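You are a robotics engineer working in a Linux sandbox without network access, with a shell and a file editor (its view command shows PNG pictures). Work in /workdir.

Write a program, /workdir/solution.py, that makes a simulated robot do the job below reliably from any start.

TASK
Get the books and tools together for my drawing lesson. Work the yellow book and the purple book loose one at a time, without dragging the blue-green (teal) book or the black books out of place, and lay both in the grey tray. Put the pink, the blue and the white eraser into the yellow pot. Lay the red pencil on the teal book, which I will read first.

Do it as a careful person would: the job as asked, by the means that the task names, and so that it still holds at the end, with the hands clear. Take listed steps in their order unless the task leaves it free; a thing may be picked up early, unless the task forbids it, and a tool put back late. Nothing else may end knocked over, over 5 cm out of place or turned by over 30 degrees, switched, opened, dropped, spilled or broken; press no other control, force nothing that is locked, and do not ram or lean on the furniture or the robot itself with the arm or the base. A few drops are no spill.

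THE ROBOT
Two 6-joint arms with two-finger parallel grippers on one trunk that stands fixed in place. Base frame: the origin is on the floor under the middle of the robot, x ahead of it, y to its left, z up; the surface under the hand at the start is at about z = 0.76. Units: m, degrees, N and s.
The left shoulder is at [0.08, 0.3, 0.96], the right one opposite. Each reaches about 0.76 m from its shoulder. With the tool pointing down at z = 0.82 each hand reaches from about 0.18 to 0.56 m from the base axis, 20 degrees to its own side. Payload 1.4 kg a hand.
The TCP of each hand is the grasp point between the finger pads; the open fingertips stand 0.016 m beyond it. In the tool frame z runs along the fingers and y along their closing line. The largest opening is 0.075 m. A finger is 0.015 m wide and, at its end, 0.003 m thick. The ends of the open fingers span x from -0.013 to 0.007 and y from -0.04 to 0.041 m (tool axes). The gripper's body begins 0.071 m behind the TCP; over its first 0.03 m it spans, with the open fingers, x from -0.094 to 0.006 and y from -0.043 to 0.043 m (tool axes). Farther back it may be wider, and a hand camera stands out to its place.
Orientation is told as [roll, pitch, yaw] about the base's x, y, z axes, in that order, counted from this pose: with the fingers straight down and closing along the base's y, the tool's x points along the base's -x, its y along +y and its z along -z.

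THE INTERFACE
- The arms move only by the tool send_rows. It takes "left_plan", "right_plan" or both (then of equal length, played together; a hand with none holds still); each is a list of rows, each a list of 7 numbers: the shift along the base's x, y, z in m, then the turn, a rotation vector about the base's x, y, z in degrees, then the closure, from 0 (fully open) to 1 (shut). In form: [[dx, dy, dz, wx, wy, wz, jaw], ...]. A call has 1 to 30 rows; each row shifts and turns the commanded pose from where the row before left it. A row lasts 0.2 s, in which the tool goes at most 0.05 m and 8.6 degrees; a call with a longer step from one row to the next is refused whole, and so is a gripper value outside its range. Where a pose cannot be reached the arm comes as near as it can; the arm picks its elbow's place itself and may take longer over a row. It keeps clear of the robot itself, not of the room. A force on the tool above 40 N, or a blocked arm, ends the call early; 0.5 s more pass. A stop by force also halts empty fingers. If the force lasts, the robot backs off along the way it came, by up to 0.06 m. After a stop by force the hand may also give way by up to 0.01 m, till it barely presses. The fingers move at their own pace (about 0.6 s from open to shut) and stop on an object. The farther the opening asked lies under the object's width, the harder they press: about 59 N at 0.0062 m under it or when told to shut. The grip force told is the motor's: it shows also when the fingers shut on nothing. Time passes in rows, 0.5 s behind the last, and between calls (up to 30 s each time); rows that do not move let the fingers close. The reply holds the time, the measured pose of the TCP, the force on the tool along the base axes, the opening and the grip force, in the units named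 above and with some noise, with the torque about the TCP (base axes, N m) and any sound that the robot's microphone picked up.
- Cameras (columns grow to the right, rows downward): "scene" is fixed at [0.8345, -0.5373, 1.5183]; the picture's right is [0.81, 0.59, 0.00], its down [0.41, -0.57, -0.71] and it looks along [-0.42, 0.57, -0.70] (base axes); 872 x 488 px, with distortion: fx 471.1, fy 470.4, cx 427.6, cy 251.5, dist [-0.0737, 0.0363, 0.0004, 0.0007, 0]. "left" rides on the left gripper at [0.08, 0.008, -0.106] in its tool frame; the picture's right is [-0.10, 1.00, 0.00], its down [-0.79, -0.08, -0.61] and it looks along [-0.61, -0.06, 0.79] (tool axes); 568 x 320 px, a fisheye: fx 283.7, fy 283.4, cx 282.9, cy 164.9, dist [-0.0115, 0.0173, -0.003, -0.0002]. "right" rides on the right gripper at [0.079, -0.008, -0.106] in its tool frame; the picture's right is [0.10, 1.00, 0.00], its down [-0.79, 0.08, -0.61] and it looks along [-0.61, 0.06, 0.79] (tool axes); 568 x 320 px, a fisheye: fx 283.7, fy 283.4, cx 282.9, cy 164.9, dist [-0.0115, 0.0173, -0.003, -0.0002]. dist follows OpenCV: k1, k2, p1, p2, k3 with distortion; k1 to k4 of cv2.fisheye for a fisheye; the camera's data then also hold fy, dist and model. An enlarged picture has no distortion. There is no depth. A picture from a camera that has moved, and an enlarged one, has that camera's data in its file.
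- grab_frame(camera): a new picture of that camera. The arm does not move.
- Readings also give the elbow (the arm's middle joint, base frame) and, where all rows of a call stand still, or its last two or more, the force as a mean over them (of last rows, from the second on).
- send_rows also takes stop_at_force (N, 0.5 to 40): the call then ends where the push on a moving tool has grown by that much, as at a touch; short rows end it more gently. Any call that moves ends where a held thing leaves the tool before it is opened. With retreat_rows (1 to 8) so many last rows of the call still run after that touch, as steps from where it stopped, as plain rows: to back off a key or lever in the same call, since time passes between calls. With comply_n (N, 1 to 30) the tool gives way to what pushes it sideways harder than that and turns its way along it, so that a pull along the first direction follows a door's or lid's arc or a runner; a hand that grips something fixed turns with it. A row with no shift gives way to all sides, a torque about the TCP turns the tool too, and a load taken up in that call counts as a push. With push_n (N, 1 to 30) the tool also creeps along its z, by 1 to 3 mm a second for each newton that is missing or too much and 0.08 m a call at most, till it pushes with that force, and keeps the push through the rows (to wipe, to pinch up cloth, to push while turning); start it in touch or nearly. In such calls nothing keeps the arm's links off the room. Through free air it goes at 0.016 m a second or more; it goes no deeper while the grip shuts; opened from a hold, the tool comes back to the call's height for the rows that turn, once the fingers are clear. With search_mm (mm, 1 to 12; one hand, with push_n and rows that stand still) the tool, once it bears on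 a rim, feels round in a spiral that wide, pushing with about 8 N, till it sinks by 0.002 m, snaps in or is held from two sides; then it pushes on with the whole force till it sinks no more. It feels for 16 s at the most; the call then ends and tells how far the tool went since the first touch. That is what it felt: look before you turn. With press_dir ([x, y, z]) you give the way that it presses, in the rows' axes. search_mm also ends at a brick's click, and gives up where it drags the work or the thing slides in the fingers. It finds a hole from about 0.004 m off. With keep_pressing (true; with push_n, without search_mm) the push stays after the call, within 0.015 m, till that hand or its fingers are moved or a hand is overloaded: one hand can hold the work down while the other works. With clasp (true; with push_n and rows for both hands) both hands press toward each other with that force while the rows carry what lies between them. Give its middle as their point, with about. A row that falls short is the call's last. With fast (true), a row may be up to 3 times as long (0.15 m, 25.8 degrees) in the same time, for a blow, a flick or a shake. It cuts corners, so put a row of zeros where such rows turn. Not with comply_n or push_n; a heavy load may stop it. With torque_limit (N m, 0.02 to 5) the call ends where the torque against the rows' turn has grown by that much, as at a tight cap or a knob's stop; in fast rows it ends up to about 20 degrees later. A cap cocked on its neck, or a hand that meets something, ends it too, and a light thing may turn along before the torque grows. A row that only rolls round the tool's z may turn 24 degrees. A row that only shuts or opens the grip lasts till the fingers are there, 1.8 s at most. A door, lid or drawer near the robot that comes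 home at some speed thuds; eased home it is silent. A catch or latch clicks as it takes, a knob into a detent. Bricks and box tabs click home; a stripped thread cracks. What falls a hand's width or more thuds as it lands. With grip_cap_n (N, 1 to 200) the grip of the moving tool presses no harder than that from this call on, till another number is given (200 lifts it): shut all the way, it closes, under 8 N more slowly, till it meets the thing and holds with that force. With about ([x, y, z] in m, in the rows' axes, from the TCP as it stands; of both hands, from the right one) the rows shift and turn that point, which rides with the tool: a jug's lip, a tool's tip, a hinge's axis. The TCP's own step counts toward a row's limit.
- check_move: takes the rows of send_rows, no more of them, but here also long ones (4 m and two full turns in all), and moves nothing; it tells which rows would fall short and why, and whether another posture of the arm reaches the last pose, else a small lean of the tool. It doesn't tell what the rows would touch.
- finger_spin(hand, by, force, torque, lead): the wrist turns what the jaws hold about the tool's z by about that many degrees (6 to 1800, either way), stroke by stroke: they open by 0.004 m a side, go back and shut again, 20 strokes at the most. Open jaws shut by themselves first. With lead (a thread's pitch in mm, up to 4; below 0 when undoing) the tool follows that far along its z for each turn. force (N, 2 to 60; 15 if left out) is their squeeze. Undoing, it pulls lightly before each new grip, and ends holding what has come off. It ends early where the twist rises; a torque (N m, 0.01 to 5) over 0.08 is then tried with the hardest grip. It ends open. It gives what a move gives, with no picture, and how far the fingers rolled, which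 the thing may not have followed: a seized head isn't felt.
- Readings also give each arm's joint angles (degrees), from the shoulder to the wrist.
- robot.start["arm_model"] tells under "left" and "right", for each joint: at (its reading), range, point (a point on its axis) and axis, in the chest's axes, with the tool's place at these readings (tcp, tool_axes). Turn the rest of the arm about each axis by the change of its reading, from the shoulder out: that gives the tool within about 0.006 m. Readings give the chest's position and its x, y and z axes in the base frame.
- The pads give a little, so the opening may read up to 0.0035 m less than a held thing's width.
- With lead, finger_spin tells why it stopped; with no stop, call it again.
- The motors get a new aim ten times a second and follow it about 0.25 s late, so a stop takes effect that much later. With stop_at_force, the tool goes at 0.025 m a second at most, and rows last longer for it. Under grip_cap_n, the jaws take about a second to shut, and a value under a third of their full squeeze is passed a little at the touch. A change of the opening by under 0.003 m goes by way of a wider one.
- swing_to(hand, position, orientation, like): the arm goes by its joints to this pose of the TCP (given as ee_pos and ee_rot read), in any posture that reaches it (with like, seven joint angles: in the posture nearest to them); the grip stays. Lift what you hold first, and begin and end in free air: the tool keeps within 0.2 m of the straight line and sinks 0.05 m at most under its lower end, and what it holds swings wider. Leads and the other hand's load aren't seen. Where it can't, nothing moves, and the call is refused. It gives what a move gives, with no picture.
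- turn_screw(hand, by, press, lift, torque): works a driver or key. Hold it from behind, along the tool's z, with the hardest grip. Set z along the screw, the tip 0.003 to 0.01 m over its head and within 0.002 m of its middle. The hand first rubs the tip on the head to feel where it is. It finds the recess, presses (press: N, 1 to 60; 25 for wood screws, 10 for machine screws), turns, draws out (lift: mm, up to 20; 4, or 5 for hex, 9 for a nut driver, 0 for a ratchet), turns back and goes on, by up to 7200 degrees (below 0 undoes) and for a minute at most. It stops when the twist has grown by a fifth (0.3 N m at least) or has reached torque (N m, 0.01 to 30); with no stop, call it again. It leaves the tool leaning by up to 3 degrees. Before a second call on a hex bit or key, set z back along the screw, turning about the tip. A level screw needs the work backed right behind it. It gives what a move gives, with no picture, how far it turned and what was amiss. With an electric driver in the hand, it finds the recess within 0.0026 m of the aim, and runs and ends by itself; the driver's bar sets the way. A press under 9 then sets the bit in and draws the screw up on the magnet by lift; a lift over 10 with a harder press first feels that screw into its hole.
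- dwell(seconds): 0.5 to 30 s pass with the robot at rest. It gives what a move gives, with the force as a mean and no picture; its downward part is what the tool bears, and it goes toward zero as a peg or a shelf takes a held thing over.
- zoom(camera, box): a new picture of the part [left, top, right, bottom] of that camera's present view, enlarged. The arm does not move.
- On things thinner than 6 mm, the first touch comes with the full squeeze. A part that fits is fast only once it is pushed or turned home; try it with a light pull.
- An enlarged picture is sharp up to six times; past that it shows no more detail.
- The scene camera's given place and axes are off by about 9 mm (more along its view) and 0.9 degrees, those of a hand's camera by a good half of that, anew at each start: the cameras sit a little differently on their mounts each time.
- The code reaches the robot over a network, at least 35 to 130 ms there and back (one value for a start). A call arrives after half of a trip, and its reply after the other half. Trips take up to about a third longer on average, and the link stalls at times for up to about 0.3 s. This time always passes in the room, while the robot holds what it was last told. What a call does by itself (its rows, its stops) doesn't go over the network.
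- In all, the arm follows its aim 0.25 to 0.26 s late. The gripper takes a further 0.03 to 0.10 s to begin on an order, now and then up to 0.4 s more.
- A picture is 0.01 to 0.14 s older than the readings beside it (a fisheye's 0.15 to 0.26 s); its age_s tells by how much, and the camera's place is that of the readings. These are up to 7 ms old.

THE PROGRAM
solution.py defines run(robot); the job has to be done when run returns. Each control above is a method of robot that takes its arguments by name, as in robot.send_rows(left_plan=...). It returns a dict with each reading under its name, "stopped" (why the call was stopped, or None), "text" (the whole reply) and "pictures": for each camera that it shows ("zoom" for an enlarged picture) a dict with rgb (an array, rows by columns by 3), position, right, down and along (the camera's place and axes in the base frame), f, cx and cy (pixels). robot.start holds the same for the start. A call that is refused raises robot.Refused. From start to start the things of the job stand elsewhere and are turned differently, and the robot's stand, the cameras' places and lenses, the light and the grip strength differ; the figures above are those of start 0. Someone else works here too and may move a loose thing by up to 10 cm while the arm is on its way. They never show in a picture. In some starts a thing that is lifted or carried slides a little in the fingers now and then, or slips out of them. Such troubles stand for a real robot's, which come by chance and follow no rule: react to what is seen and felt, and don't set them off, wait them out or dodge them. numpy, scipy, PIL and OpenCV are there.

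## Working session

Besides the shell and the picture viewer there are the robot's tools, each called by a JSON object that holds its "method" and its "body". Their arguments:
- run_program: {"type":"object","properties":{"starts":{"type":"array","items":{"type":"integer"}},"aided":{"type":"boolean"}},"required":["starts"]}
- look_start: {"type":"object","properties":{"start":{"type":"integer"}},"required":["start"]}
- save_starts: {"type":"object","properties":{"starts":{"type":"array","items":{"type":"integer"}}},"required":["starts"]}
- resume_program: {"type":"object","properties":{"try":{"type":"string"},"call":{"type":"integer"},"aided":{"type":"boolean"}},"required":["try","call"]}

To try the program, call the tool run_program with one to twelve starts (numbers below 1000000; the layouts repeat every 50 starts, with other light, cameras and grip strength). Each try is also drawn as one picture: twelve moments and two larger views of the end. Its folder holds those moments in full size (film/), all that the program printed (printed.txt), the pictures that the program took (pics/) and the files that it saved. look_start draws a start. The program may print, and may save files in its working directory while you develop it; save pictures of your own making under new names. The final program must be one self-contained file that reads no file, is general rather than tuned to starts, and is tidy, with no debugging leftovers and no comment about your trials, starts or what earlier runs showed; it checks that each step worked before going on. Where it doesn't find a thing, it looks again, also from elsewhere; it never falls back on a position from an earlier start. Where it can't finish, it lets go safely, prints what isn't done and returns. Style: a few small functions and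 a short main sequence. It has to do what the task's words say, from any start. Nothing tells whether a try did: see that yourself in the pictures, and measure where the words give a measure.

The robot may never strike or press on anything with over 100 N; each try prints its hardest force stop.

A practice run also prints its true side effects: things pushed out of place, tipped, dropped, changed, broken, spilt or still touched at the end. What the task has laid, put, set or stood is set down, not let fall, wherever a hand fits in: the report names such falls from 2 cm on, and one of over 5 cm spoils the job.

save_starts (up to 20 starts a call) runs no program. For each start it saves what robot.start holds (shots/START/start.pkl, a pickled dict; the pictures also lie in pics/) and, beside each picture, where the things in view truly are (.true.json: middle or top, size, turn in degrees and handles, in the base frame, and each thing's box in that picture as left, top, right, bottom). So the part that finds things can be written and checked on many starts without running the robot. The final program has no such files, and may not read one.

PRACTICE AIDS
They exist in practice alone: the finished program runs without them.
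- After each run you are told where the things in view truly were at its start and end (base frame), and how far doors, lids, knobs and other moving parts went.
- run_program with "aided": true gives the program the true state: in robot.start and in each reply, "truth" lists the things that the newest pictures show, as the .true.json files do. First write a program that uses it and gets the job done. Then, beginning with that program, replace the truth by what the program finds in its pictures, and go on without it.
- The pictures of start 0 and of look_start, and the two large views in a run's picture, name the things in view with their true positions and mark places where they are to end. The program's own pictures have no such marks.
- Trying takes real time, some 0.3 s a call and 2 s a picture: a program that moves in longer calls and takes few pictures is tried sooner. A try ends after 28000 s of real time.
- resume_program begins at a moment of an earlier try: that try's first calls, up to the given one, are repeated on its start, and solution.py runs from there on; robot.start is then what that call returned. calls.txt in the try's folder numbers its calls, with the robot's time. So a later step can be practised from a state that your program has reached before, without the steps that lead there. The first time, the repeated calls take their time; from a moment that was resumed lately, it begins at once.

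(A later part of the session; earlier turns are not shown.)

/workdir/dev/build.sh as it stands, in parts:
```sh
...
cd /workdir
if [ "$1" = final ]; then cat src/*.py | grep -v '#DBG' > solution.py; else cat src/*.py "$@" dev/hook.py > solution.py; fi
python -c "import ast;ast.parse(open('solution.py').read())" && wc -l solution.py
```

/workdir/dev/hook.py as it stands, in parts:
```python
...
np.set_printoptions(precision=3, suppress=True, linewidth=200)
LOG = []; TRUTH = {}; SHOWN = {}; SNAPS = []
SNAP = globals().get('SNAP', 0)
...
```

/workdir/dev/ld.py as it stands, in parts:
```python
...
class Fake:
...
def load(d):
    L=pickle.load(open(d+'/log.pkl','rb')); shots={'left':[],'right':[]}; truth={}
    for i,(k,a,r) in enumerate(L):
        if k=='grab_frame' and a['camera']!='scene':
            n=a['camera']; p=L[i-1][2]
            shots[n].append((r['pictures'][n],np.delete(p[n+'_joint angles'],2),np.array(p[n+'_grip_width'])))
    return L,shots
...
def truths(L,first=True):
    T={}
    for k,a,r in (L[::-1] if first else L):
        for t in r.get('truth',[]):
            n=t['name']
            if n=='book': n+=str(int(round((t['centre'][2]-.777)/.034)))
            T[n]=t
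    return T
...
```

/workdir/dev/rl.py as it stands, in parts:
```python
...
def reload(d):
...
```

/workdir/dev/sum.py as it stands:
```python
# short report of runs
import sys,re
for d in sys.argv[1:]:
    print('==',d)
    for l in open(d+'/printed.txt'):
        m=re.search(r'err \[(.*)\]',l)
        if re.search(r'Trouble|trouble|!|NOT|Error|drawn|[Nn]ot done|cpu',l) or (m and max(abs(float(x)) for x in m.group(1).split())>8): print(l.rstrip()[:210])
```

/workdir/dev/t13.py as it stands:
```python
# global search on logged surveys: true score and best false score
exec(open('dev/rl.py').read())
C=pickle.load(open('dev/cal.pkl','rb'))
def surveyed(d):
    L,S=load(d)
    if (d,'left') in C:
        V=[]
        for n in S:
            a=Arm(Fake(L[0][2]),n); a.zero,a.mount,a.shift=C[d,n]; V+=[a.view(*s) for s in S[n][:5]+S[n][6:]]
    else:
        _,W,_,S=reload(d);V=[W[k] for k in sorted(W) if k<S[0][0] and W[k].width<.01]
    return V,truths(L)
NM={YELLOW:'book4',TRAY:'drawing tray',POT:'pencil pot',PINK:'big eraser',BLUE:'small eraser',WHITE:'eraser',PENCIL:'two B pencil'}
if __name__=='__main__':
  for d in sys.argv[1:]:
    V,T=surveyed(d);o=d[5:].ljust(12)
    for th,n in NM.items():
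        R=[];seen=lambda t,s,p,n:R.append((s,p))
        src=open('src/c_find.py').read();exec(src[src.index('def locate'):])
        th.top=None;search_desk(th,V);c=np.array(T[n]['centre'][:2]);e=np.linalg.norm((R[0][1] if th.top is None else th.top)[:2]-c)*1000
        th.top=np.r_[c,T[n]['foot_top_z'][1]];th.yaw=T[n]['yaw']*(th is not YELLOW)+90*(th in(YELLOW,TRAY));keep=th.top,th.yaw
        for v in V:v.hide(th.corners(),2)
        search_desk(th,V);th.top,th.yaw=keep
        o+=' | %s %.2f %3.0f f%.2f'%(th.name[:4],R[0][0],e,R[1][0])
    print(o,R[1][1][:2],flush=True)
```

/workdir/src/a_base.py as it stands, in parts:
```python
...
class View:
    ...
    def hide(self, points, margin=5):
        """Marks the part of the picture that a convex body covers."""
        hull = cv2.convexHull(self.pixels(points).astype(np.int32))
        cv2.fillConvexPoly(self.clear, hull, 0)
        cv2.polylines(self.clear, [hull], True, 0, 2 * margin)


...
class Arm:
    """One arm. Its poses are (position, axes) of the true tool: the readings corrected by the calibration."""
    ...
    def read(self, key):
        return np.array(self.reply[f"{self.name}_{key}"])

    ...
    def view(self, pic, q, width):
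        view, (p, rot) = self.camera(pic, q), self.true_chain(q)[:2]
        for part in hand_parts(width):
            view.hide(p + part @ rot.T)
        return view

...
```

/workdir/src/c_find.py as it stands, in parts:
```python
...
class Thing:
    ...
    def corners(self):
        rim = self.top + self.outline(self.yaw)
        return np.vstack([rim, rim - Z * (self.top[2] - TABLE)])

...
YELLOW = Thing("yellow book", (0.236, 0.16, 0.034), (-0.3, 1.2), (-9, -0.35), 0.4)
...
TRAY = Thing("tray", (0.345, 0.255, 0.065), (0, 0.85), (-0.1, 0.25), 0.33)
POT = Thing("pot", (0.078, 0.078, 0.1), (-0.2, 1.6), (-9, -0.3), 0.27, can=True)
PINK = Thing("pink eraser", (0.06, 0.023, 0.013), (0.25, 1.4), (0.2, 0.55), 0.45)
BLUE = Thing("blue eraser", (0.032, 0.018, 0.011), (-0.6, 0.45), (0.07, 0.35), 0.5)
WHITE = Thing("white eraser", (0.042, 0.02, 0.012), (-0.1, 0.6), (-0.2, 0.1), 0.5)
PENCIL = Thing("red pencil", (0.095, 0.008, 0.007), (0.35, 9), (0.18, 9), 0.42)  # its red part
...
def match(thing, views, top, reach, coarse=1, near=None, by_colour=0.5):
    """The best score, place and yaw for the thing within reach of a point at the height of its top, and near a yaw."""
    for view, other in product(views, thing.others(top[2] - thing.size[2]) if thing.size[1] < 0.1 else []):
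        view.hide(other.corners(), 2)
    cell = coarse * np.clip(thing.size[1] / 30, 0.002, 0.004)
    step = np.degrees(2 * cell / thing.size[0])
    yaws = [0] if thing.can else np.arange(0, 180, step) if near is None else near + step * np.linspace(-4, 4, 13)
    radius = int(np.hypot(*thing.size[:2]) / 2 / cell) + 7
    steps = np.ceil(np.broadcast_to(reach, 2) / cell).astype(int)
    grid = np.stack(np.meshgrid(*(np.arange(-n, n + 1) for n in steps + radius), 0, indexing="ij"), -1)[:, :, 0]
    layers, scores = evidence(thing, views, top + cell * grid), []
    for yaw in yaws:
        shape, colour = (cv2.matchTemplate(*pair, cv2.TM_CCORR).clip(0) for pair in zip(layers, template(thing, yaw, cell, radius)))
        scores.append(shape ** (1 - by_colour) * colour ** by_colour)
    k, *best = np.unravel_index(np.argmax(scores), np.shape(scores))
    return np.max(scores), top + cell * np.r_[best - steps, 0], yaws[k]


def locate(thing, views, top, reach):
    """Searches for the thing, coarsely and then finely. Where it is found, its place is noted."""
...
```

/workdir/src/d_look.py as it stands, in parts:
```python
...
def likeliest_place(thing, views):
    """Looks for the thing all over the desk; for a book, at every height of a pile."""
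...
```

{"method": "run_program", "body": {"starts": [7,21,28,11,34,3], "aided": true}}

```text
start 7: the program crashed; ended at 1001 s after 601 calls; force stops 0; side effects: none; picture: runs/022_start7/film.png
truly, at the start (base frame, m): book middle [0.52, 0.172, 0.913], turned 5.0 degrees; drawing tray middle [0.613, -0.14, 0.792], turned -87.0 degrees; book middle [0.54, 0.172, 0.879], turned 5.0 degrees; big eraser middle [0.312, 0.049, 0.766], turned -171.0 degrees; pencil pot middle [0.352, -0.149, 0.81], turned 175.0 degrees; eraser middle [0.336, -0.431, 0.766], turned 85.0 degrees; small eraser middle [0.411, -0.328, 0.765], turned 19.0 degrees; two B pencil middle [0.252, -0.019, 0.764], turned -92.0 degrees; book middle [0.56, 0.18, 0.845], turned 5.0 degrees; hard pencil middle [0.6, -0.4, 0.764], turned -8.0 degrees; soft pencil middle [0.595, -0.435, 0.764], turned 3.0 degrees; book middle [0.58, 0.176, 0.811], turned 5.0 degrees; book middle [0.58, 0.18, 0.777], turned 5.0 degrees; shavings drawer middle [0.666, -0.565, 0.781], slid to 0.0 (shut 0.0, open 0.05); colour pencil middle [0.79, -0.335, 0.764], turned 1.0 degrees; colour pencil middle [0.8, -0.3, 0.764], turned -2.0 degrees
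truly, at the end (base frame, m): book middle [0.66, -0.134, 0.781], turned -168.0 degrees; drawing tray middle [0.613, -0.14, 0.792], turned -87.0 degrees; book middle [0.642, -0.136, 0.815], turned -166.0 degrees; big eraser middle [0.412, 0.077, 0.771], turned 46.0 degrees; pencil pot middle [0.352, -0.149, 0.81], turned 175.0 degrees; eraser middle [0.336, -0.431, 0.766], turned 85.0 degrees; small eraser middle [0.411, -0.328, 0.765], turned 19.0 degrees; two B pencil middle [0.252, -0.019, 0.764], turned -92.0 degrees; book middle [0.56, 0.18, 0.845], turned 8.0 degrees; hard pencil middle [0.6, -0.4, 0.764], turned -8.0 degrees; soft pencil middle [0.595, -0.435, 0.764], turned 3.0 degrees; shavings drawer middle [0.666, -0.565, 0.781], slid to 0.0 (shut 0.0, open 0.05)
truly, parts that move: shavings drawer slides from 0 (shut) to 50 (open) mm: 0 at the start, 0 to 0 on the way, 0 at the end; lamp switch turns from -10 (shut) to 10 (open) degrees: 10 at the start, 10 to 10 on the way, 10 at the end; lamp head turns from -25 (shut) to 20 (open) degrees: 0 at the start, 0 to 0 on the way, 0 at the end; sharpener crank turns from 0 (shut) to 360 (open) degrees: 0 at the start, 0 to 0 on the way, 0 at the end; eraser drawer slides from 0 (shut) to 320 (open) mm: 0 at the start, 0 to 0 on the way, 0 at the end; pencil drawer slides from 0 (shut) to 320 (open) mm: 0 at the start, 0 to 0 on the way, 0 at the end
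  [494] seen blue eraser 0.90 [ 0.411 -0.325  0.771] 19.1 err [1. 1. 0.]
   [498] touch 4 0.4 rows 6 w 0.0360 f [-4.6, 0.3, 6.8]
   [499] down [ 1. -1. -0.] rows 3 w 0.0360 f [-0.6, -1.0, 3.9]
   [501] picked rows 7 w 0.0173 f [0.2, -0.2, -1.1] | blue eraser [0.402, -0.323, 0.82] [0.814, 0.826]
   [504] NOT SEEN pot 0.23 [ 0.351 -0.145  0.86 ] 0 err [-1.  4.  0.]
   [510] seen pot 0.35 [ 0.353 -0.151  0.86 ] 0 err [ 1. -2.  0.]
   [513] NOT SEEN pot 0.25 [ 0.343 -0.153  0.86 ] 0 err [-9. -4.  0.]
   [519] seen pot 0.35 [ 0.353 -0.151  0.86 ] 0 err [ 1. -2.  0.]
   [522] NOT SEEN pot 0.24 [ 0.351 -0.145  0.86 ] 0 err [-1.  4.  0.]
   [528] seen pot 0.33 [ 0.353 -0.151  0.86 ] 0 err [ 1. -2.  0.]
Trouble: the pot's rim is not to be seen
   [528] trouble rows 11 w 0.0173 f [-0.1, 1.1, -0.9] | blue eraser [0.3, -0.172, 1.052] [1.044, 1.06]
   [534] touch 4 2.5 rows 6 w 0.0173 f [-0.7, 0.3, 6.6] | blue eraser [0.412, -0.325, 0.766] [0.76, 0.771]
   [535] set [-1. -0. -2.] rows 3 w 0.0173 f [1.3, 0.3, 3.2]
   [537] left it rows 8 w 0.0302 f [0.1, 0.4, -2.3]
   [544] seen pot 0.36 [ 0.353 -0.151  0.86 ] 0 err [ 1. -2.  0.]
   [547] seen blue eraser 0.87 [ 0.411 -0.325  0.771] 19.1 err [-1.  0.  0.]
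   grasp right [ 0.411 -0.325  0.76 ] [19.099 20.     0.     0.018] room 0.013
   [551] seen blue eraser 0.90 [ 0.414 -0.323  0.771] 19.1 err [2. 2. 0.]
   [554] touch 4 -0.1 rows 6 w 0.0356 f [-1.0, -1.4, 6.4]
   [555] down [-1.  1. -0.] rows 3 w 0.0356 f [-0.5, -0.9, 4.3]
   [557] picked rows 7 w 0.0173 f [4.4, 0.6, -3.4] | blue eraser [0.4, -0.324, 0.819] [0.813, 0.825]
   [560] NOT SEEN pot 0.24 [ 0.351 -0.145  0.86 ] 0 err [-1.  4.  0.]
   [566] seen pot 0.37 [ 0.353 -0.151  0.86 ] 0 err [ 1. -2.  0.]
   [569] NOT SEEN pot 0.25 [ 0.351 -0.145  0.86 ] 0 err [-1.  4.  0.]
   [575] seen pot 0.37 [ 0.353 -0.151  0.86 ] 0 err [ 1. -2.  0.]
   [578] NOT SEEN pot 0.25 [ 0.351 -0.145  0.86 ] 0 err [-1.  4.  0.]
   [584] seen pot 0.36 [ 0.353 -0.151  0.86 ] 0 err [ 1. -2.  0.]
Trouble: the pot's rim is not to be seen
   [584] trouble rows 11 w 0.0173 f [-1.4, -0.3, -2.8] | blue eraser [0.297, -0.17, 1.05] [1.039, 1.06]
   [589] touch 4 0.3 rows 6 w 0.0173 f [-2.3, 0.4, 5.9] | blue eraser [0.411, -0.327, 0.766] [0.76, 0.771]
   [590] touch 8 0.3 rows 3 w 0.0173 f [-3.6, -1.4, 8.5]
   [591] set [ 0.  1. -0.] rows 3 w 0.0173 f [-0.3, -1.9, 2.2]
   [593] left it rows 8 w 0.0302 f [0.3, 1.1, -2.4]
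   [600] seen pot 0.38 [ 0.353 -0.151  0.86 ] 0 err [ 1. -2.  0.]
cpu 41
dev cap

start 21: the program ran to its end; ended at 623 s after 339 calls; force stops 0; side effects: none; picture: runs/022_start21/film.png
truly, at the start (base frame, m): book middle [0.57, 0.272, 0.913], turned 5.0 degrees; drawing tray middle [0.67, -0.009, 0.792], turned -92.0 degrees; book middle [0.59, 0.272, 0.879], turned 5.0 degrees; big eraser middle [0.394, 0.105, 0.766], turned -47.0 degrees; pencil pot middle [0.399, -0.146, 0.81], turned -148.0 degrees; eraser middle [0.469, -0.316, 0.766], turned 141.0 degrees; small eraser middle [0.362, -0.319, 0.765], turned -167.0 degrees; two B pencil middle [0.326, -0.008, 0.764], turned -54.0 degrees; book middle [0.61, 0.28, 0.845], turned 5.0 degrees; book middle [0.63, 0.276, 0.811], turned 5.0 degrees; book middle [0.63, 0.28, 0.777], turned 5.0 degrees; eraser drawer middle [0.497, -0.207, 0.659], slid to 0.0 (shut 0.0, open 0.32); soft pencil middle [0.645, -0.335, 0.764], turned 3.0 degrees; hard pencil middle [0.65, -0.3, 0.764], turned -8.0 degrees; shavings drawer middle [0.716, -0.465, 0.781], slid to 0.0 (shut 0.0, open 0.05); sharpener crank middle [0.72, -0.534, 0.819], turned to 0.0 degrees (shut 0.0, open 360.0)
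truly, at the end (base frame, m): book middle [0.711, -0.012, 0.781], turned 174.0 degrees; drawing tray middle [0.67, -0.009, 0.792], turned -92.0 degrees; book middle [0.694, -0.011, 0.815], turned 174.0 degrees; pencil pot middle [0.399, -0.146, 0.81], turned -148.0 degrees; two B pencil middle [0.593, 0.278, 0.866], turned -121.0 degrees; book middle [0.61, 0.28, 0.845], turned 4.0 degrees
truly, parts that move: eraser drawer slides from 0 (shut) to 320 (open) mm: 0 at the start, 0 to 0 on the way, 0 at the end; shavings drawer slides from 0 (shut) to 50 (open) mm: 0 at the start, 0 to 0 on the way, 0 at the end; sharpener crank turns from 0 (shut) to 360 (open) degrees: 0 at the start, 0 to 0 on the way, 0 at the end; instrument drawer slides from 0 (shut) to 320 (open) mm: 0 at the start, 0 to 0 on the way, 0 at the end
5.9]
   [246] down [-1. -0. -1.] rows 3 w 0.0359 f [0.9, -0.5, 2.1]
   [248] picked rows 7 w 0.0175 f [-3.0, -0.1, -1.9] | blue eraser [0.362, -0.317, 0.817] [0.811, 0.823]
   [251] seen pot 0.30 [ 0.401 -0.146  0.86 ] 0 err [2. 0. 0.]
   [261] deep [-0.  1. 32.] rows 4 w 0.0174 f [-0.8, 0.0, 2.2] | blue eraser [0.399, -0.148, 0.826] [0.813, 0.839]
   wall 0.5
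   [266] out rows 10 w 0.0000 f [0.0, -0.6, -3.5] | blue eraser [0.405, -0.145, 0.783] [0.778, 0.789]
   [272] seen pot 0.34 [ 0.397 -0.149  0.86 ] 0 err [-2. -3.  0.]
   [275] seen white eraser 0.90 [ 0.465 -0.316  0.772] 140.1 err [-4.  0.  0.]
   grasp right [ 0.465 -0.316  0.76 ] [320.056 -10.      0.      0.02 ] room 0.059
   [279] seen white eraser 0.93 [ 0.466 -0.314  0.772] 140.1 err [-3.  2.  0.]
   [282] touch 4 0.6 rows 6 w 0.0380 f [1.1, -1.9, 4.7]
   [283] touch 8 -0.1 rows 3 w 0.0380 f [-0.5, -1.3, 4.6]
   [284] down [-1.  0. -1.] rows 3 w 0.0380 f [1.5, -1.4, 2.4]
   [286] picked rows 7 w 0.0195 f [-0.1, 0.9, -1.7] | white eraser [0.468, -0.318, 0.817] [0.81, 0.823]
   [289] seen pot 0.30 [ 0.403 -0.146  0.86 ] 0 err [4. 0. 0.]
   [298] deep [ 1. -0. 31.] rows 3 w 0.0195 f [0.3, -0.1, 2.3] | white eraser [0.4, -0.147, 0.83] [0.814, 0.845]
   wall 0.5
   [303] out rows 10 w 0.0000 f [-0.5, -1.4, -2.6] | white eraser [0.409, -0.139, 0.795] [0.789, 0.801]
   [310] seen teal book 0.71 [0.606 0.278 0.862] 89.6 err [-4. -2.  0.]
   [313] seen red pencil 0.76 [ 0.322 -0.01   0.767] 126.3 err [-4. -2.  0.]
   grasp left [ 0.322 -0.01   0.76 ] [306.252   0.      0.      0.008] room 0.020
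   [317] seen red pencil 0.72 [ 0.324 -0.011  0.767] 125.4 err [-2. -3.  0.]
   [320] touch 4 -0.4 rows 6 w 0.0256 f [-1.3, 1.0, 6.1]
   [321] down [ 0. -0.  0.] rows 3 w 0.0256 f [0.4, -1.0, 2.1]
   [323] picked rows 7 w 0.0069 f [0.9, -1.8, -2.7] | red pencil [0.322, -0.007, 0.812] [0.807, 0.818]
   grasp left [0.591 0.278 0.862] [239.59    0.      8.      0.008] room 1.000
   [329] touch 4 1.2 rows 6 w 0.0069 f [1.6, -0.3, 0.9] | red pencil [0.593, 0.278, 0.872] [0.866, 0.878]
   [330] touch 8 -2.8 rows 3 w 0.0069 f [-3.4, 0.8, 0.4] | red pencil [0.593, 0.278, 0.868] [0.862, 0.874]
   [331] touch 12 -3.4 rows 3 w 0.0069 f [6.9, -1.2, 3.7]
   [332] set [-0. -1.  2.] rows 3 w 0.0069 f [-4.9, -0.1, -1.8]
   [334] left it rows 7 w 0.0199 f [-0.7, -0.3, -0.4] | red pencil [0.593, 0.278, 0.866] [0.862, 0.869]
   [337] seen red pencil 0.87 [0.586 0.279 0.869] 60.3 err [-7.  1.  0.]
Not in its place: nothing
cpu 33

start 28: the program ran to its end; ended at 550 s after 316 calls; force stops 0; side effects: none; picture: runs/022_start28/film.png
truly, at the start (base frame, m): book middle [0.52, 0.222, 0.913], turned 5.0 degrees; drawing tray middle [0.545, -0.076, 0.792], turned -179.0 degrees; book middle [0.54, 0.222, 0.879], turned 5.0 degrees; big eraser middle [0.372, 0.062, 0.766], turned -90.0 degrees; pencil pot middle [0.299, -0.181, 0.81], turned 3.0 degrees; eraser middle [0.39, -0.213, 0.766], turned -86.0 degrees; small eraser middle [0.424, -0.321, 0.765], turned -155.0 degrees; two B pencil middle [0.285, -0.015, 0.764], turned 96.0 degrees; book middle [0.56, 0.23, 0.845], turned 5.0 degrees; hard pencil middle [0.6, -0.35, 0.764], turned -8.0 degrees; soft pencil middle [0.595, -0.385, 0.764], turned 3.0 degrees; book middle [0.58, 0.226, 0.811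], turned 5.0 degrees; book middle [0.58, 0.23, 0.777], turned 5.0 degrees; shavings drawer middle [0.666, -0.515, 0.781], slid to 0.0 (shut 0.0, open 0.05); sharpener crank middle [0.67, -0.584, 0.819], turned to 0.0 degrees (shut 0.0, open 360.0); colour pencil middle [0.79, -0.285, 0.764], turned 1.0 degrees
truly, at the end (base frame, m): book middle [0.589, -0.073, 0.781], turned 167.0 degrees; drawing tray middle [0.548, -0.076, 0.792], turned -179.0 degrees; book middle [0.575, -0.076, 0.815], turned 141.0 degrees; pencil pot middle [0.3, -0.18, 0.81], turned 3.0 degrees; two B pencil middle [0.549, 0.22, 0.866], turned -91.0 degrees; book middle [0.56, 0.23, 0.845], turned -43.0 degrees
truly, parts that move: shavings drawer slides from 0 (shut) to 50 (open) mm: 0 at the start, 0 to 0 on the way, 0 at the end; sharpener crank turns from 0 (shut) to 360 (open) degrees: 0 at the start, 0 to 0 on the way, 0 at the end; instrument drawer slides from 0 (shut) to 320 (open) mm: 0 at the start, 0 to 0 on the way, 0 at the end; pencil drawer slides from 0 (shut) to 320 (open) mm: 0 at the start, 0 to 0 on the way, 0 at the end; eraser drawer slides from 0 (shut) to 320 (open) mm: 0 at the start, 0 to 0 on the way, 0 at the end
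229] NOT SEEN pot 0.27 [ 0.293 -0.179  0.86 ] 0 err [-6.  1.  0.]
   [235] seen pot 0.41 [ 0.301 -0.179  0.86 ] 0 err [2. 1. 0.]
   [238] seen pot 0.27 [ 0.299 -0.181  0.86 ] 0 err [-0. -1.  0.]
   [243] deep [-2. -1. 33.] rows 7 w 0.0174 f [0.3, -1.0, 3.9] | blue eraser [0.301, -0.18, 0.829] [0.819, 0.839]
   wall 0.5
   [248] out rows 11 w 0.0000 f [0.4, 0.8, -3.3] | blue eraser [0.305, -0.179, 0.783] [0.778, 0.789]
   [254] seen pot 0.42 [ 0.301 -0.179  0.86 ] 0 err [2. 1. 0.]
   [257] seen white eraser 0.91 [ 0.388 -0.213  0.772] 92.8 err [-2. -0.  0.]
   grasp right [ 0.388 -0.213  0.76 ] [272.765 -10.     16.      0.02 ] room -0.000
   [261] seen white eraser 0.76 [ 0.387 -0.21   0.772] 92.8 err [-3.  3.  0.]
   [264] touch 4 0.3 rows 6 w 0.0385 f [-3.6, -1.7, 8.2]
   [265] down [ 1.  0. -1.] rows 3 w 0.0385 f [-1.0, -1.2, 3.1]
   [267] picked rows 7 w 0.0206 f [0.3, 0.2, -3.8] | white eraser [0.376, -0.22, 0.819] [0.812, 0.825]
   [270] seen pot 0.34 [ 0.299 -0.181  0.86 ] 0 err [-0. -1.  0.]
   [275] deep [-1.  0. 32.] rows 7 w 0.0206 f [-0.9, 0.4, 2.7] | white eraser [0.304, -0.18, 0.825] [0.807, 0.843]
   wall 0.5
   [280] out rows 10 w 0.0000 f [-1.9, -1.5, -3.2] | white eraser [0.311, -0.18, 0.795] [0.789, 0.801] | blue eraser [0.303, -0.179, 0.783] [0.778, 0.789]
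   [287] seen teal book 0.69 [0.56  0.226 0.862] 90.3 err [-0. -4.  0.]
   [290] seen red pencil 0.72 [ 0.284 -0.018  0.767] 95.7 err [-1. -3.  0.]
   grasp left [ 0.284 -0.018  0.76 ] [275.694   0.      0.      0.008] room 0.026
   [294] seen red pencil 0.67 [ 0.286 -0.02   0.767] 95.7 err [ 1. -5.  0.]
   [297] touch 4 -0.8 rows 6 w 0.0260 f [0.2, -0.1, 4.0]
   [298] touch 8 -0.8 rows 3 w 0.0260 f [0.4, -0.8, 5.0]
   [299] down [-0.  1.  1.] rows 3 w 0.0260 f [-1.7, 2.5, 2.2]
   [301] picked rows 7 w 0.0069 f [1.9, -2.9, -2.6] | red pencil [0.281, -0.012, 0.817] [0.812, 0.822]
   grasp left [0.545 0.226 0.862] [90.284  0.    -8.     0.008] room 1.000
   [306] touch 4 -3.0 rows 6 w 0.0069 f [-1.2, -0.3, 1.2] | red pencil [0.544, 0.221, 0.868] [0.863, 0.873]
   [307] touch 8 -4.4 rows 3 w 0.0069 f [0.6, -0.9, 2.2] | red pencil [0.546, 0.221, 0.867] [0.862, 0.871]
   [308] touch 12 -4.3 rows 3 w 0.0069 f [3.8, -0.4, 3.8] | red pencil [0.548, 0.22, 0.867] [0.862, 0.872]
   [309] set [-4.  2.  4.] rows 3 w 0.0069 f [-2.3, 0.8, 0.8]
   [311] left it rows 8 w 0.0197 f [1.4, 0.8, -1.1]
   [314] seen red pencil 0.80 [0.545 0.219 0.869] 89.3 err [-4. -1.  0.]
Not in its place: nothing
cpu 32

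start 11: the program ran to its end; ended at 567 s after 325 calls; force stops 0; side effects: none; picture: runs/022_start11/film.png
truly, at the start (base frame, m): book middle [0.62, 0.272, 0.913], turned 5.0 degrees; drawing tray middle [0.67, -0.05, 0.792], turned 0.0 degrees; book middle [0.64, 0.272, 0.879], turned 5.0 degrees; big eraser middle [0.373, 0.037, 0.766], turned -4.0 degrees; pencil pot middle [0.393, -0.147, 0.81], turned -177.0 degrees; eraser middle [0.491, -0.151, 0.766], turned 18.0 degrees; small eraser middle [0.433, -0.288, 0.765], turned 157.0 degrees; two B pencil middle [0.468, 0.164, 0.764], turned 51.0 degrees; book middle [0.66, 0.28, 0.845], turned 5.0 degrees; book middle [0.68, 0.276, 0.811], turned 5.0 degrees; book middle [0.68, 0.28, 0.777], turned 5.0 degrees; soft pencil middle [0.695, -0.335, 0.764], turned 3.0 degrees; hard pencil middle [0.7, -0.3, 0.764], turned -8.0 degrees; shavings drawer middle [0.766, -0.465, 0.781], slid to 0.0 (shut 0.0, open 0.05)
truly, at the end (base frame, m): book middle [0.706, -0.042, 0.781], turned -165.0 degrees; drawing tray middle [0.67, -0.05, 0.792], turned 0.0 degrees; book middle [0.7, -0.042, 0.815], turned -163.0 degrees; pencil pot middle [0.394, -0.147, 0.81], turned -177.0 degrees; two B pencil middle [0.645, 0.272, 0.866], turned -120.0 degrees; book middle [0.66, 0.28, 0.845], turned 4.0 degrees
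truly, parts that move: shavings drawer slides from 0 (shut) to 50 (open) mm: 0 at the start, 0 to 0 on the way, 0 at the end; eraser drawer slides from 0 (shut) to 320 (open) mm: 0 at the start, 0 to 0 on the way, 0 at the end; instrument drawer slides from 0 (shut) to 320 (open) mm: 0 at the start, 0 to 0 on the way, 0 at the end; lamp head turns from -25 (shut) to 20 (open) degrees: 0 at the start, 0 to 0 on the way, 0 at the end; sharpener crank turns from 0 (shut) to 360 (open) degrees: 0 at the start, 0 to 0 on the way, 0 at the end; pencil drawer slides from 0 (shut) to 320 (open) mm: 0 at the start, 0 to 0 on the way, 0 at the end
.  1. -0.] rows 3 w 0.0376 f [1.0, 0.1, 2.5]
   [250] picked rows 7 w 0.0000 f [0.2, 0.6, -2.6]
Trouble: the white eraser is not in the fingers
   [250] trouble rows 7 w 0.0000 f [0.2, 0.6, -2.6]
   [258] seen pot 0.43 [ 0.393 -0.148  0.86 ] 0 err [-1. -1.  0.]
   [261] seen white eraser 0.74 [ 0.48  -0.08   0.772] -3.6 err [-2. -0.  0.]
   grasp right [ 0.48 -0.08  0.76] [-3.638 10.    -8.     0.02 ] room 0.014
   [265] seen white eraser 0.86 [ 0.481 -0.079  0.772] -3.6 err [-1.  1.  0.]
   [269] touch 4 0.7 rows 5 w 0.0380 f [-7.2, -2.6, 2.7]
   [270] touch 8 -3.3 rows 3 w 0.0380 f [-0.3, -0.5, 1.4]
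   [271] touch 12 -3.3 rows 3 w 0.0379 f [0.9, 1.1, 3.3]
   [272] down [-2.  0.  2.] rows 3 w 0.0380 f [-1.0, -1.4, 0.1]
   [274] picked rows 7 w 0.0202 f [-2.9, -2.9, -2.8] | white eraser [0.475, -0.079, 0.82] [0.814, 0.827]
   [277] seen pot 0.40 [ 0.393 -0.148  0.86 ] 0 err [-1. -1.  0.]
   [282] deep [-1. -1. 32.] rows 7 w 0.0201 f [1.8, 0.5, 1.0] | white eraser [0.394, -0.147, 0.828] [0.818, 0.838]
   wall 0.5
   [287] out rows 11 w 0.0000 f [-2.5, -0.6, -3.7] | white eraser [0.393, -0.127, 0.775] [0.765, 0.785]
   [294] seen teal book 0.75 [0.66  0.276 0.862] 89.6 err [-0. -4.  0.]
   [297] seen red pencil 0.71 [0.461 0.155 0.767] 51.5 err [-7. -9.  0.]
   grasp left [0.461 0.155 0.76 ] [ 51.466 -10.      0.      0.008] room 0.014
   [301] seen red pencil 0.64 [0.464 0.156 0.767] 51.5 err [-4. -8.  0.]
   [304] touch 4 -3.4 rows 6 w 0.0260 f [-1.5, -0.6, 2.2]
   [305] touch 8 -4.1 rows 3 w 0.0260 f [-0.6, 0.7, 3.4]
   [306] touch 12 -4.1 rows 3 w 0.0260 f [-2.1, 0.3, 4.8]
   [307] down [-0. -1.  3.] rows 3 w 0.0260 f [-1.9, -0.2, 2.8]
   [309] picked rows 7 w 0.0068 f [-2.9, -0.2, -2.3] | red pencil [0.465, 0.166, 0.817] [0.813, 0.822]
   grasp left [0.645 0.276 0.862] [239.59  -10.     16.      0.008] room 1.000
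   [314] touch 4 -2.0 rows 6 w 0.0068 f [-0.1, -0.5, 1.8] | red pencil [0.642, 0.272, 0.871] [0.865, 0.877]
   [315] touch 8 -5.4 rows 3 w 0.0068 f [3.2, -1.3, 2.0] | red pencil [0.643, 0.272, 0.868] [0.861, 0.874]
   [316] touch 12 -6.3 rows 3 w 0.0068 f [-0.1, -0.5, 2.8] | red pencil [0.645, 0.272, 0.868] [0.861, 0.874]
   [317] touch 16 -6.3 rows 3 w 0.0068 f [1.1, 0.0, 2.9]
   [318] set [-4. -0.  5.] rows 3 w 0.0068 f [-5.8, 0.4, -0.2]
   [320] left it rows 9 w 0.0198 f [0.4, 0.6, -2.2] | red pencil [0.645, 0.272, 0.866] [0.862, 0.869]
   [323] seen red pencil 0.86 [0.645 0.271 0.869] 59.5 err [-0. -1.  0.]
Not in its place: nothing
cpu 34

start 34: the program ran to its end; ended at 669 s after 357 calls; force stops 0; side effects: none; picture: runs/022_start34/film.png
truly, at the start (base frame, m): book middle [0.52, 0.272, 0.913], turned 5.0 degrees; drawing tray middle [0.631, -0.011, 0.792], turned -86.0 degrees; book middle [0.54, 0.272, 0.879], turned 5.0 degrees; big eraser middle [0.314, -0.009, 0.766], turned 172.0 degrees; pencil pot middle [0.317, -0.101, 0.81], turned -35.0 degrees; eraser middle [0.488, -0.264, 0.766], turned 96.0 degrees; small eraser middle [0.4, -0.329, 0.765], turned -64.0 degrees; two B pencil middle [0.279, 0.081, 0.764], turned -143.0 degrees; book middle [0.56, 0.28, 0.845], turned 5.0 degrees; soft pencil middle [0.595, -0.335, 0.764], turned 3.0 degrees; hard pencil middle [0.6, -0.3, 0.764], turned -8.0 degrees; book middle [0.58, 0.276, 0.811], turned 5.0 degrees; book middle [0.58, 0.28, 0.777], turned 5.0 degrees; shavings drawer middle [0.666, -0.465, 0.781], slid to 0.0 (shut 0.0, open 0.05); sharpener crank middle [0.67, -0.534, 0.819], turned to 0.0 degrees (shut 0.0, open 360.0); colour pencil middle [0.79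, -0.235, 0.764], turned 1.0 degrees
truly, at the end (base frame, m): book middle [0.658, -0.006, 0.781], turned -166.0 degrees; drawing tray middle [0.631, -0.011, 0.792], turned -86.0 degrees; book middle [0.653, -0.007, 0.815], turned -166.0 degrees; pencil pot middle [0.317, -0.101, 0.81], turned -35.0 degrees; two B pencil middle [0.547, 0.276, 0.866], turned -61.0 degrees; book middle [0.56, 0.28, 0.845], turned 4.0 degrees
truly, parts that move: shavings drawer slides from 0 (shut) to 50 (open) mm: 0 at the start, 0 to 0 on the way, 0 at the end; sharpener crank turns from 0 (shut) to 360 (open) degrees: 0 at the start, 0 to 0 on the way, 0 at the end; lamp head turns from -25 (shut) to 20 (open) degrees: 0 at the start, 0 to 0 on the way, 0 at the end; eraser drawer slides from 0 (shut) to 320 (open) mm: 0 at the start, 0 to 0 on the way, 0 at the end; pencil drawer slides from 0 (shut) to 320 (open) mm: 0 at the start, 0 to 0 on the way, 0 at the end
 f [-2.7, 2.0, 7.8]
   [267] down [-0. -1.  0.] rows 3 w 0.0355 f [-0.5, 1.5, 2.0]
   [269] picked rows 7 w 0.0173 f [0.7, -1.0, -3.2] | blue eraser [0.393, -0.328, 0.82] [0.814, 0.825]
   [272] seen pot 0.38 [ 0.318 -0.096  0.86 ] 0 err [1. 5. 0.]
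   [278] deep [-1. -1. 32.] rows 7 w 0.0173 f [-0.7, -1.4, 1.4] | blue eraser [0.315, -0.101, 0.824] [0.81, 0.837]
   wall 0.5
   [283] out rows 10 w 0.0000 f [-0.8, -0.5, -2.5] | blue eraser [0.321, -0.097, 0.783] [0.778, 0.789]
   [289] seen pot 0.48 [ 0.317 -0.103  0.86 ] 0 err [-0. -2.  0.]
   [292] seen white eraser 0.94 [ 0.485 -0.264  0.772] 96.4 err [-3.  0.  0.]
   grasp right [ 0.485 -0.264  0.76 ] [276.402 -10.      0.      0.02 ] room 0.065
   [296] seen white eraser 0.94 [ 0.485 -0.262  0.772] 96.4 err [-3.  2.  0.]
   [300] touch 4 -0.8 rows 6 w 0.0379 f [-1.3, -1.3, 3.6]
   [301] touch 8 -1.5 rows 3 w 0.0379 f [-2.3, -0.6, 4.4]
   [302] down [ 1. -1.  1.] rows 3 w 0.0379 f [-1.7, 0.4, 2.5]
   [304] picked rows 7 w 0.0194 f [3.8, -0.8, -3.2] | white eraser [0.482, -0.269, 0.817] [0.811, 0.823]
   [307] seen pot 0.37 [ 0.318 -0.097  0.86 ] 0 err [1. 4. 0.]
   [315] deep [ 0.  0. 33.] rows 3 w 0.0194 f [-0.4, 1.3, 1.6] | white eraser [0.319, -0.099, 0.826] [0.81, 0.842]
   wall 0.5
   [320] out rows 10 w 0.0000 f [0.6, -0.7, -2.7] | white eraser [0.326, -0.094, 0.795] [0.789, 0.801]
   [327] seen teal book 0.70 [0.558 0.278 0.862] 89.6 err [-2. -2.  0.]
   [330] seen red pencil 0.74 [0.277 0.082 0.767] 37.0 err [-2.  1.  0.]
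   grasp left [0.277 0.082 0.76 ] [ 36.991 -10.      0.      0.008] room 0.048
   [334] seen red pencil 0.66 [0.279 0.083 0.767] 37.0 err [0. 2. 0.]
   [337] touch 4 0.3 rows 6 w 0.0259 f [-0.4, 0.4, 4.4]
   [338] touch 8 0.0 rows 3 w 0.0262 f [-0.8, 0.6, 7.9]
   [339] down [-1. -1. -0.] rows 3 w 0.0259 f [0.5, 0.2, 1.6]
   [341] picked rows 7 w 0.0067 f [0.1, -0.2, -1.9] | red pencil [0.277, 0.085, 0.819] [0.814, 0.823]
   grasp left [0.543 0.278 0.862] [119.59  -10.      0.      0.008] room 1.000
   [347] touch 4 -2.2 rows 6 w 0.0067 f [0.6, 0.5, 2.6] | red pencil [0.546, 0.277, 0.868] [0.862, 0.874]
   [348] touch 8 -2.5 rows 3 w 0.0067 f [4.0, 0.8, 5.1]
   [349] touch 12 -4.1 rows 3 w 0.0067 f [3.4, 0.7, 6.5] | red pencil [0.546, 0.277, 0.866] [0.862, 0.87]
   [350] set [-2.  0.  3.] rows 3 w 0.0067 f [2.1, 0.5, 2.2]
   [352] left it rows 9 w 0.0197 f [-0.7, -0.3, -1.9]
   [355] seen red pencil 0.84 [0.541 0.275 0.869] 118.2 err [-6. -1.  0.]
Not in its place: nothing
cpu 34

start 3: the program crashed; ended at 988 s after 601 calls; force stops 0; side effects: big eraser is still touched; picture: runs/022_start3/film.png
truly, at the start (base frame, m): book middle [0.57, 0.222, 0.913], turned 5.0 degrees; drawing tray middle [0.62, -0.1, 0.792], turned 0.0 degrees; book middle [0.59, 0.222, 0.879], turned 5.0 degrees; big eraser middle [0.344, 0.03, 0.766], turned -171.0 degrees; pencil pot middle [0.439, -0.168, 0.81], turned 180.0 degrees; eraser middle [0.397, -0.253, 0.766], turned -133.0 degrees; small eraser middle [0.327, -0.169, 0.765], turned -135.0 degrees; two B pencil middle [0.332, 0.106, 0.764], turned -149.0 degrees; book middle [0.61, 0.23, 0.845], turned 5.0 degrees; eraser drawer middle [0.497, -0.257, 0.659], slid to 0.0 (shut 0.0, open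 0.32); book middle [0.63, 0.226, 0.811], turned 5.0 degrees; book middle [0.63, 0.23, 0.777], turned 5.0 degrees; hard pencil middle [0.65, -0.35, 0.764], turned -8.0 degrees; soft pencil middle [0.645, -0.385, 0.764], turned 3.0 degrees; instrument drawer middle [0.497, 0.15, 0.659], slid to 0.0 (shut 0.0, open 0.32); pencil drawer middle [0.497, 0.557, 0.659], slid to 0.0 (shut 0.0, open 0.32)
truly, at the end (base frame, m): book middle [0.659, -0.098, 0.781], turned -158.0 degrees; drawing tray middle [0.62, -0.1, 0.792], turned 0.0 degrees; book middle [0.646, -0.096, 0.815], turned -131.0 degrees; big eraser middle [0.48, -0.286, 0.986], turned -113.0 degrees; pencil pot middle [0.439, -0.168, 0.81], turned 180.0 degrees; eraser middle [0.397, -0.253, 0.766], turned -133.0 degrees; small eraser middle [0.327, -0.169, 0.765], turned -135.0 degrees; two B pencil middle [0.332, 0.106, 0.764], turned -149.0 degrees; book middle [0.61, 0.23, 0.845], turned 6.0 degrees; hard pencil middle [0.65, -0.35, 0.764], turned -8.0 degrees; soft pencil middle [0.645, -0.385, 0.764], turned 3.0 degrees; eraser drawer middle [0.497, -0.257, 0.659], slid to 0.0 (shut 0.0, open 0.32); shavings drawer middle [0.716, -0.515, 0.781], slid to 0.0 (shut 0.0, open 0.05); sharpener crank middle [0.72, -0.584, 0.819], turned to 0.0 degrees (shut 0.0, open 360.0); colour pencil middle [0.84, -0.285, 0.764], turned 1.0 degrees; colour pencil middle [0.85, -0.25, 0.764], turned -2.0 degrees
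truly, parts that move: eraser drawer slides from 0 (shut) to 320 (open) mm: 0 at the start, 0 to 0 on the way, 0 at the end; instrument drawer slides from 0 (shut) to 320 (open) mm: 0 at the start, 0 to 0 on the way, 0 at the end; pencil drawer slides from 0 (shut) to 320 (open) mm: 0 at the start, 0 to 0 on the way, 0 at the end; shavings drawer slides from 0 (shut) to 50 (open) mm: 0 at the start, 0 to 0 on the way, 0 at the end; sharpener crank turns from 0 (shut) to 360 (open) degrees: 0 at the start, 0 to 0 on the way, 0 at the end; lamp head turns from -25 (shut) to 20 (open) degrees: 0 at the start, 0 to 0 on the way, 0 at the end
 | pink eraser [0.346, 0.03, 0.766] [0.76, 0.773]
   [440] seen pot 0.29 [ 0.439 -0.169  0.86 ] 0 err [ 0. -1.  0.]
   [443] seen pink eraser 0.83 [0.346 0.033 0.773] 10.2 err [ 0.  3. -0.]
   grasp right [0.346 0.033 0.76 ] [ 10.186 -10.      0.      0.023] room 0.028
   [447] seen pink eraser 0.83 [0.347 0.032 0.773] 10.2 err [ 1.  2. -0.]
   [450] touch 4 -1.5 rows 6 w 0.0408 f [2.6, 2.1, 3.6]
   [451] touch 8 -1.5 rows 3 w 0.0408 f [0.2, -0.9, 3.8]
   [452] down [-2. -0.  1.] rows 3 w 0.0408 f [1.8, 1.8, 1.5]
   [454] picked rows 7 w 0.0224 f [-1.7, 0.8, -1.5] | pink eraser [0.345, 0.027, 0.815] [0.807, 0.822]
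   [457] NOT SEEN pot 0.16 [ 0.421 -0.179  0.86 ] 0 err [-18. -11.   0.]
   [463] NOT SEEN pot 0.25 [ 0.413 -0.166  0.86 ] 0 err [-26.   2.   0.]
   [466] NOT SEEN pot 0.25 [ 0.413 -0.182  0.86 ] 0 err [-26. -14.   0.]
   [499] NOT SEEN pot 0.24 [ 0.413 -0.168  0.86 ] 0 err [-26.   0.   0.]
   [502] seen pot 0.27 [ 0.439 -0.17   0.86 ] 0 err [ 0. -2.  0.]
   [505] NOT SEEN pot 0.15 [ 0.423 -0.175  0.86 ] 0 err [-16.  -7.   0.]
   [511] NOT SEEN pot 0.24 [ 0.418 -0.168  0.86 ] 0 err [-21.   0.   0.]
   [514] NOT SEEN pot 0.22 [ 0.423 -0.17   0.86 ] 0 err [-16.  -2.   0.]
   [547] NOT SEEN pot 0.23 [ 0.416 -0.168  0.86 ] 0 err [-23.   0.   0.]
   [550] NOT SEEN pot 0.23 [ 0.413 -0.186  0.86 ] 0 err [-26. -18.   0.]
Trouble: the pot is not to be seen
   [550] trouble rows 16 w 0.0224 f [-0.2, 0.2, 0.5] | pink eraser [0.381, -0.201, 1.047] [1.027, 1.066]
   [556] touch 4 8.4 rows 5 w 0.0224 f [3.9, 2.1, 3.6] | pink eraser [0.347, 0.031, 0.771] [0.76, 0.782]
   [557] set [ -3.  -2. -10.] rows 3 w 0.0224 f [3.6, 3.0, -0.1]
   [559] left it rows 7 w 0.0354 f [4.5, 4.1, -1.2] | pink eraser [0.347, 0.03, 0.766] [0.76, 0.773]
   [567] seen pot 0.30 [ 0.439 -0.169  0.86 ] 0 err [ 0. -1.  0.]
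   [570] seen pink eraser 0.82 [0.347 0.033 0.773] 10.2 err [0. 3. 0.]
   grasp right [0.347 0.033 0.76 ] [ 10.186 -10.      0.      0.023] room 0.028
   [574] seen pink eraser 0.83 [0.347 0.032 0.773] 10.2 err [0. 2. 0.]
   [578] touch 4 2.3 rows 6 w 0.0410 f [-0.8, -1.9, 1.8]
   [579] down [-2. -2. -2.] rows 3 w 0.0410 f [1.9, 1.2, 0.3]
   [581] picked rows 6 w 0.0224 f [-1.0, -0.1, -2.0] | pink eraser [0.347, 0.03, 0.811] [0.804, 0.819]
   [584] NOT SEEN pot 0.16 [ 0.423 -0.177  0.86 ] 0 err [-16.  -9.   0.]
   [590] NOT SEEN pot 0.25 [ 0.413 -0.166  0.86 ] 0 err [-26.   2.   0.]
   [593] NOT SEEN pot 0.25 [ 0.413 -0.185  0.86 ] 0 err [-26. -17.   0.]
cpu 40
dev cap
```

```bash
cd /workdir; python - <<'EOF'
def sub(f,a,b):
    s=open(f).read(); assert s.count(a)==1,(f,a,s.count(a)); open(f,'w').write(s.replace(a,b))
sub('src/c_find.py','if thing.size[1] < 0.1 else []','if thing.size[1] < 0.05 else []')
sub('dev/hook.py','''LOG = [];''','''import builtins as _b
_OUT = open('out.txt', 'w')
def print(*a):
    _b.print(*a, file=_OUT, flush=True)
    if str(a[0]).startswith(('Trouble', 'Not in')): _b.print('[%d]' % PROXY.n, ' '.join(map(str, a))[:110])
LOG = [];''')
sub('dev/sum.py',"open(d+'/printed.txt')","open(d+'/out.txt' if __import__('os').path.exists(d+'/out.txt') else d+'/printed.txt')")
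open('dev/t13.py','w').write('''# global search on logged surveys: true score and best false score
exec(open('dev/rl.py').read())
C=pickle.load(open('dev/cal.pkl','rb'))
def surveyed(d):
    L,S=load(d)
    if (d,'left') in C:
        V=[]
        for n in S:
            a=Arm(Fake(L[0][2]),n); a.zero,a.mount,a.shift=C[d,n]; V+=[a.view(*s) for s in S[n][:5]+S[n][6:]]
    else:
        _,W,_,S=reload(d);V=[W[k] for k in sorted(W) if k<S[0][0] and W[k].width<.01]
    return V,truths(L)
NM={YELLOW:'book4',TRAY:'drawing tray',POT:'pencil pot',PINK:'big eraser',BLUE:'small eraser',WHITE:'eraser',PENCIL:'two B pencil'}
if __name__=='__main__':
  for d in sys.argv[1:]:
    V,T=surveyed(d);o=d[5:].ljust(12)
    for th in NM: th.top=None
    for th,n in NM.items():
        R=[];seen=lambda t,s,p,n:R.append((s,p))
        locate(th,V,likeliest_place(th,V),.02);c=np.array(T[n]['centre'][:2]);e=np.linalg.norm((R[0][1] if th.top is None else th.top)[:2]-c)*1000
        th.top=np.r_[c,T[n]['foot_top_z'][1]];th.yaw=T[n]['yaw']*(th is not YELLOW)+90*(th in(YELLOW,TRAY));keep=th.top,th.yaw;K=[v.clear.copy() for v in V]
        for v in V:v.hide(th.corners(),2)
        locate(th,V,likeliest_place(th,V),.02);th.top,th.yaw=keep
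        for v,k in zip(V,K):v.clear=k
        o+=' | %s %.2f %2.0f f%.2f'%(th.name[:3],R[0][0],e,R[1][0])
    print(o,flush=True)
''')
EOF
(python dev/t13.py runs/022_* > /tmp/a.txt &  python dev/t13.py runs/012_start{0,12,22,38,39,8}; wait; cat /tmp/a.txt); python dev/sum.py runs/022_start{21,28,11,34}; head -60 runs/022_start7/printed.txt | grep -v touch | tail -32| cut -c1-170
```

```text
== runs/022_start21
cpu 33
== runs/022_start28
   [110] seen yellow book 0.67 [ 0.578 -0.074  0.798] 90.0 err [-11.  -1.   0.]
   [220] NOT SEEN pot 0.27 [ 0.293 -0.179  0.86 ] 0 err [-6.  1.  0.]
   [229] NOT SEEN pot 0.27 [ 0.293 -0.179  0.86 ] 0 err [-6.  1.  0.]
cpu 32
== runs/022_start11
Trouble: the white eraser is not in the fingers
   [250] trouble rows 7 w 0.0000 f [0.2, 0.6, -2.6]
   [297] seen red pencil 0.71 [0.461 0.155 0.767] 51.5 err [-7. -9.  0.]
cpu 34
== runs/022_start34
Trouble: the pink eraser is not in the fingers
   [213] trouble rows 7 w 0.0000 f [1.0, 0.1, -2.3]
cpu 34
   [135] seen tray 0.45 [ 0.61  -0.142  0.825] 3.5 err [-3. -2.  0.]
   [141] seen purple book 0.68 [0.54  0.168 0.896] 90.6 err [-0. -4.  0.]
   [146] at edge rows 6 w 0.0626 f [-1.9, -2.6, 3.6]
   [148] slid rows 20 w 0.0346 f [1.2, 0.2, 1.0] | purple book [0.514, 0.164, 0.881] [0.862, 0.901]
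   [150] let go rows 6 w 0.0616 f [3.0, 2.3, -3.4] | purple book [0.513, 0.164, 0.879] [0.862, 0.896]
   [156] seen purple book 0.71 [0.512 0.16  0.896] 90.0 err [-1. -4.  0.]
   [164] at edge rows 3 w 0.0616 f [-3.7, -2.5, 3.4] | purple book [0.515, 0.165, 0.879] [0.862, 0.896]
   [166] slid rows 20 w 0.0342 f [1.4, -0.5, 1.4] | purple book [0.515, 0.118, 0.884] [0.86, 0.909]
   [168] let go rows 7 w 0.0623 f [1.8, -0.9, -3.2] | purple book [0.514, 0.119, 0.879] [0.862, 0.896]
   [174] seen purple book 0.72 [0.514 0.114 0.896] 64.7 err [-0. -5.  0.]
   [180] at edge rows 3 w 0.0623 f [-1.0, -0.7, 1.8]
   [182] down rows 23 w 0.0338 f [-1.5, 0.5, -0.8] | purple book [0.632, -0.138, 0.861] [0.798, 0.923]
   [188] lowered rows 6 w 0.0727 f [1.6, 1.0, -2.3] | purple book [0.642, -0.136, 0.815] [0.798, 0.832]
   [189] out rows 7 w 0.0634 f [-0.7, -0.9, -1.3]
   [195] seen purple book 0.77 [ 0.642 -0.138  0.832] 4.5 err [ 0. -2.  0.]
   [201] seen pot 0.38 [ 0.353 -0.151  0.86 ] 0 err [ 1. -2.  0.]
   [204] seen pink eraser 0.81 [0.313 0.05  0.773] 8.9 err [1. 1. 0.]
   grasp right [0.313 0.05  0.76 ] [  8.913 -10.      0.      0.023] room 0.038
   [208] seen pink eraser 0.82 [0.314 0.049 0.773] 8.9 err [ 2. -0.  0.]
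   [213] down [-2. -1. -2.] rows 3 w 0.0410 f [-5.7, -5.4, 2.3]
   [215] picked rows 7 w 0.0223 f [0.8, 0.9, -2.0] | pink eraser [0.311, 0.047, 0.813] [0.806, 0.82]
  ! 216 send_rows ['stopped in row 8 (right hand): the held thing left the tool; the commanded pose is now the measured one']
Trouble: stopped in row 8 (right hand): the held thing left the tool; the commanded pose is now the measured one
   [218] trouble rows 13 w 0.0000 f [-1.6, -1.1, -1.2] | pink eraser [0.364, 0.0, 0.771] [0.76, 0.783]
   [226] seen pot 0.36 [ 0.353 -0.151  0.86 ] 0 err [ 1. -2.  0.]
   [229] seen pink eraser 0.48 [0.366 0.008 0.773] 36.9 err [  2.   8. -10.]
   grasp right [0.366 0.008 0.76 ] [36.924 10.     0.     0.023] room 0.017
   [233] seen pink eraser 0.46 [0.37  0.008 0.773] 36.9 err [  6.   8. -10.]
   [239] down [ 0.  0. -1.] rows 3 w 0.0407 f [-0.2, 0.7, 0.9]
   [241] picked rows 7 w 0.0126 f [0.4, 0.8, -2.6] | pink eraser [0.355, -0.004, 0.821] [0.808, 0.833]
   [244] NOT SEEN pot 0.22 [ 0.34  -0.156  0.86 ] 0 err [-12.  -7.   0.]
   [250] seen pot 0.31 [ 0.353 -0.151  0.86 ] 0 err [ 1. -2.  0.]Traceback (most recent call last):
  File "/workdir/dev/t13.py", line 25, in <module>
    o+=' | %s %.2f %2.0f f%.2f'%(th.name[:3],R[0][0],e,R[1][0])
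                                             ~^^^
IndexError: list index out of range
Traceback (most recent call last):
  File "/workdir/dev/t13.py", line 25, in <module>
    o+=' | %s %.2f %2.0f f%.2f'%(th.name[:3],R[0][0],e,R[1][0])
                                             ~^^^
IndexError: list index out of range
```

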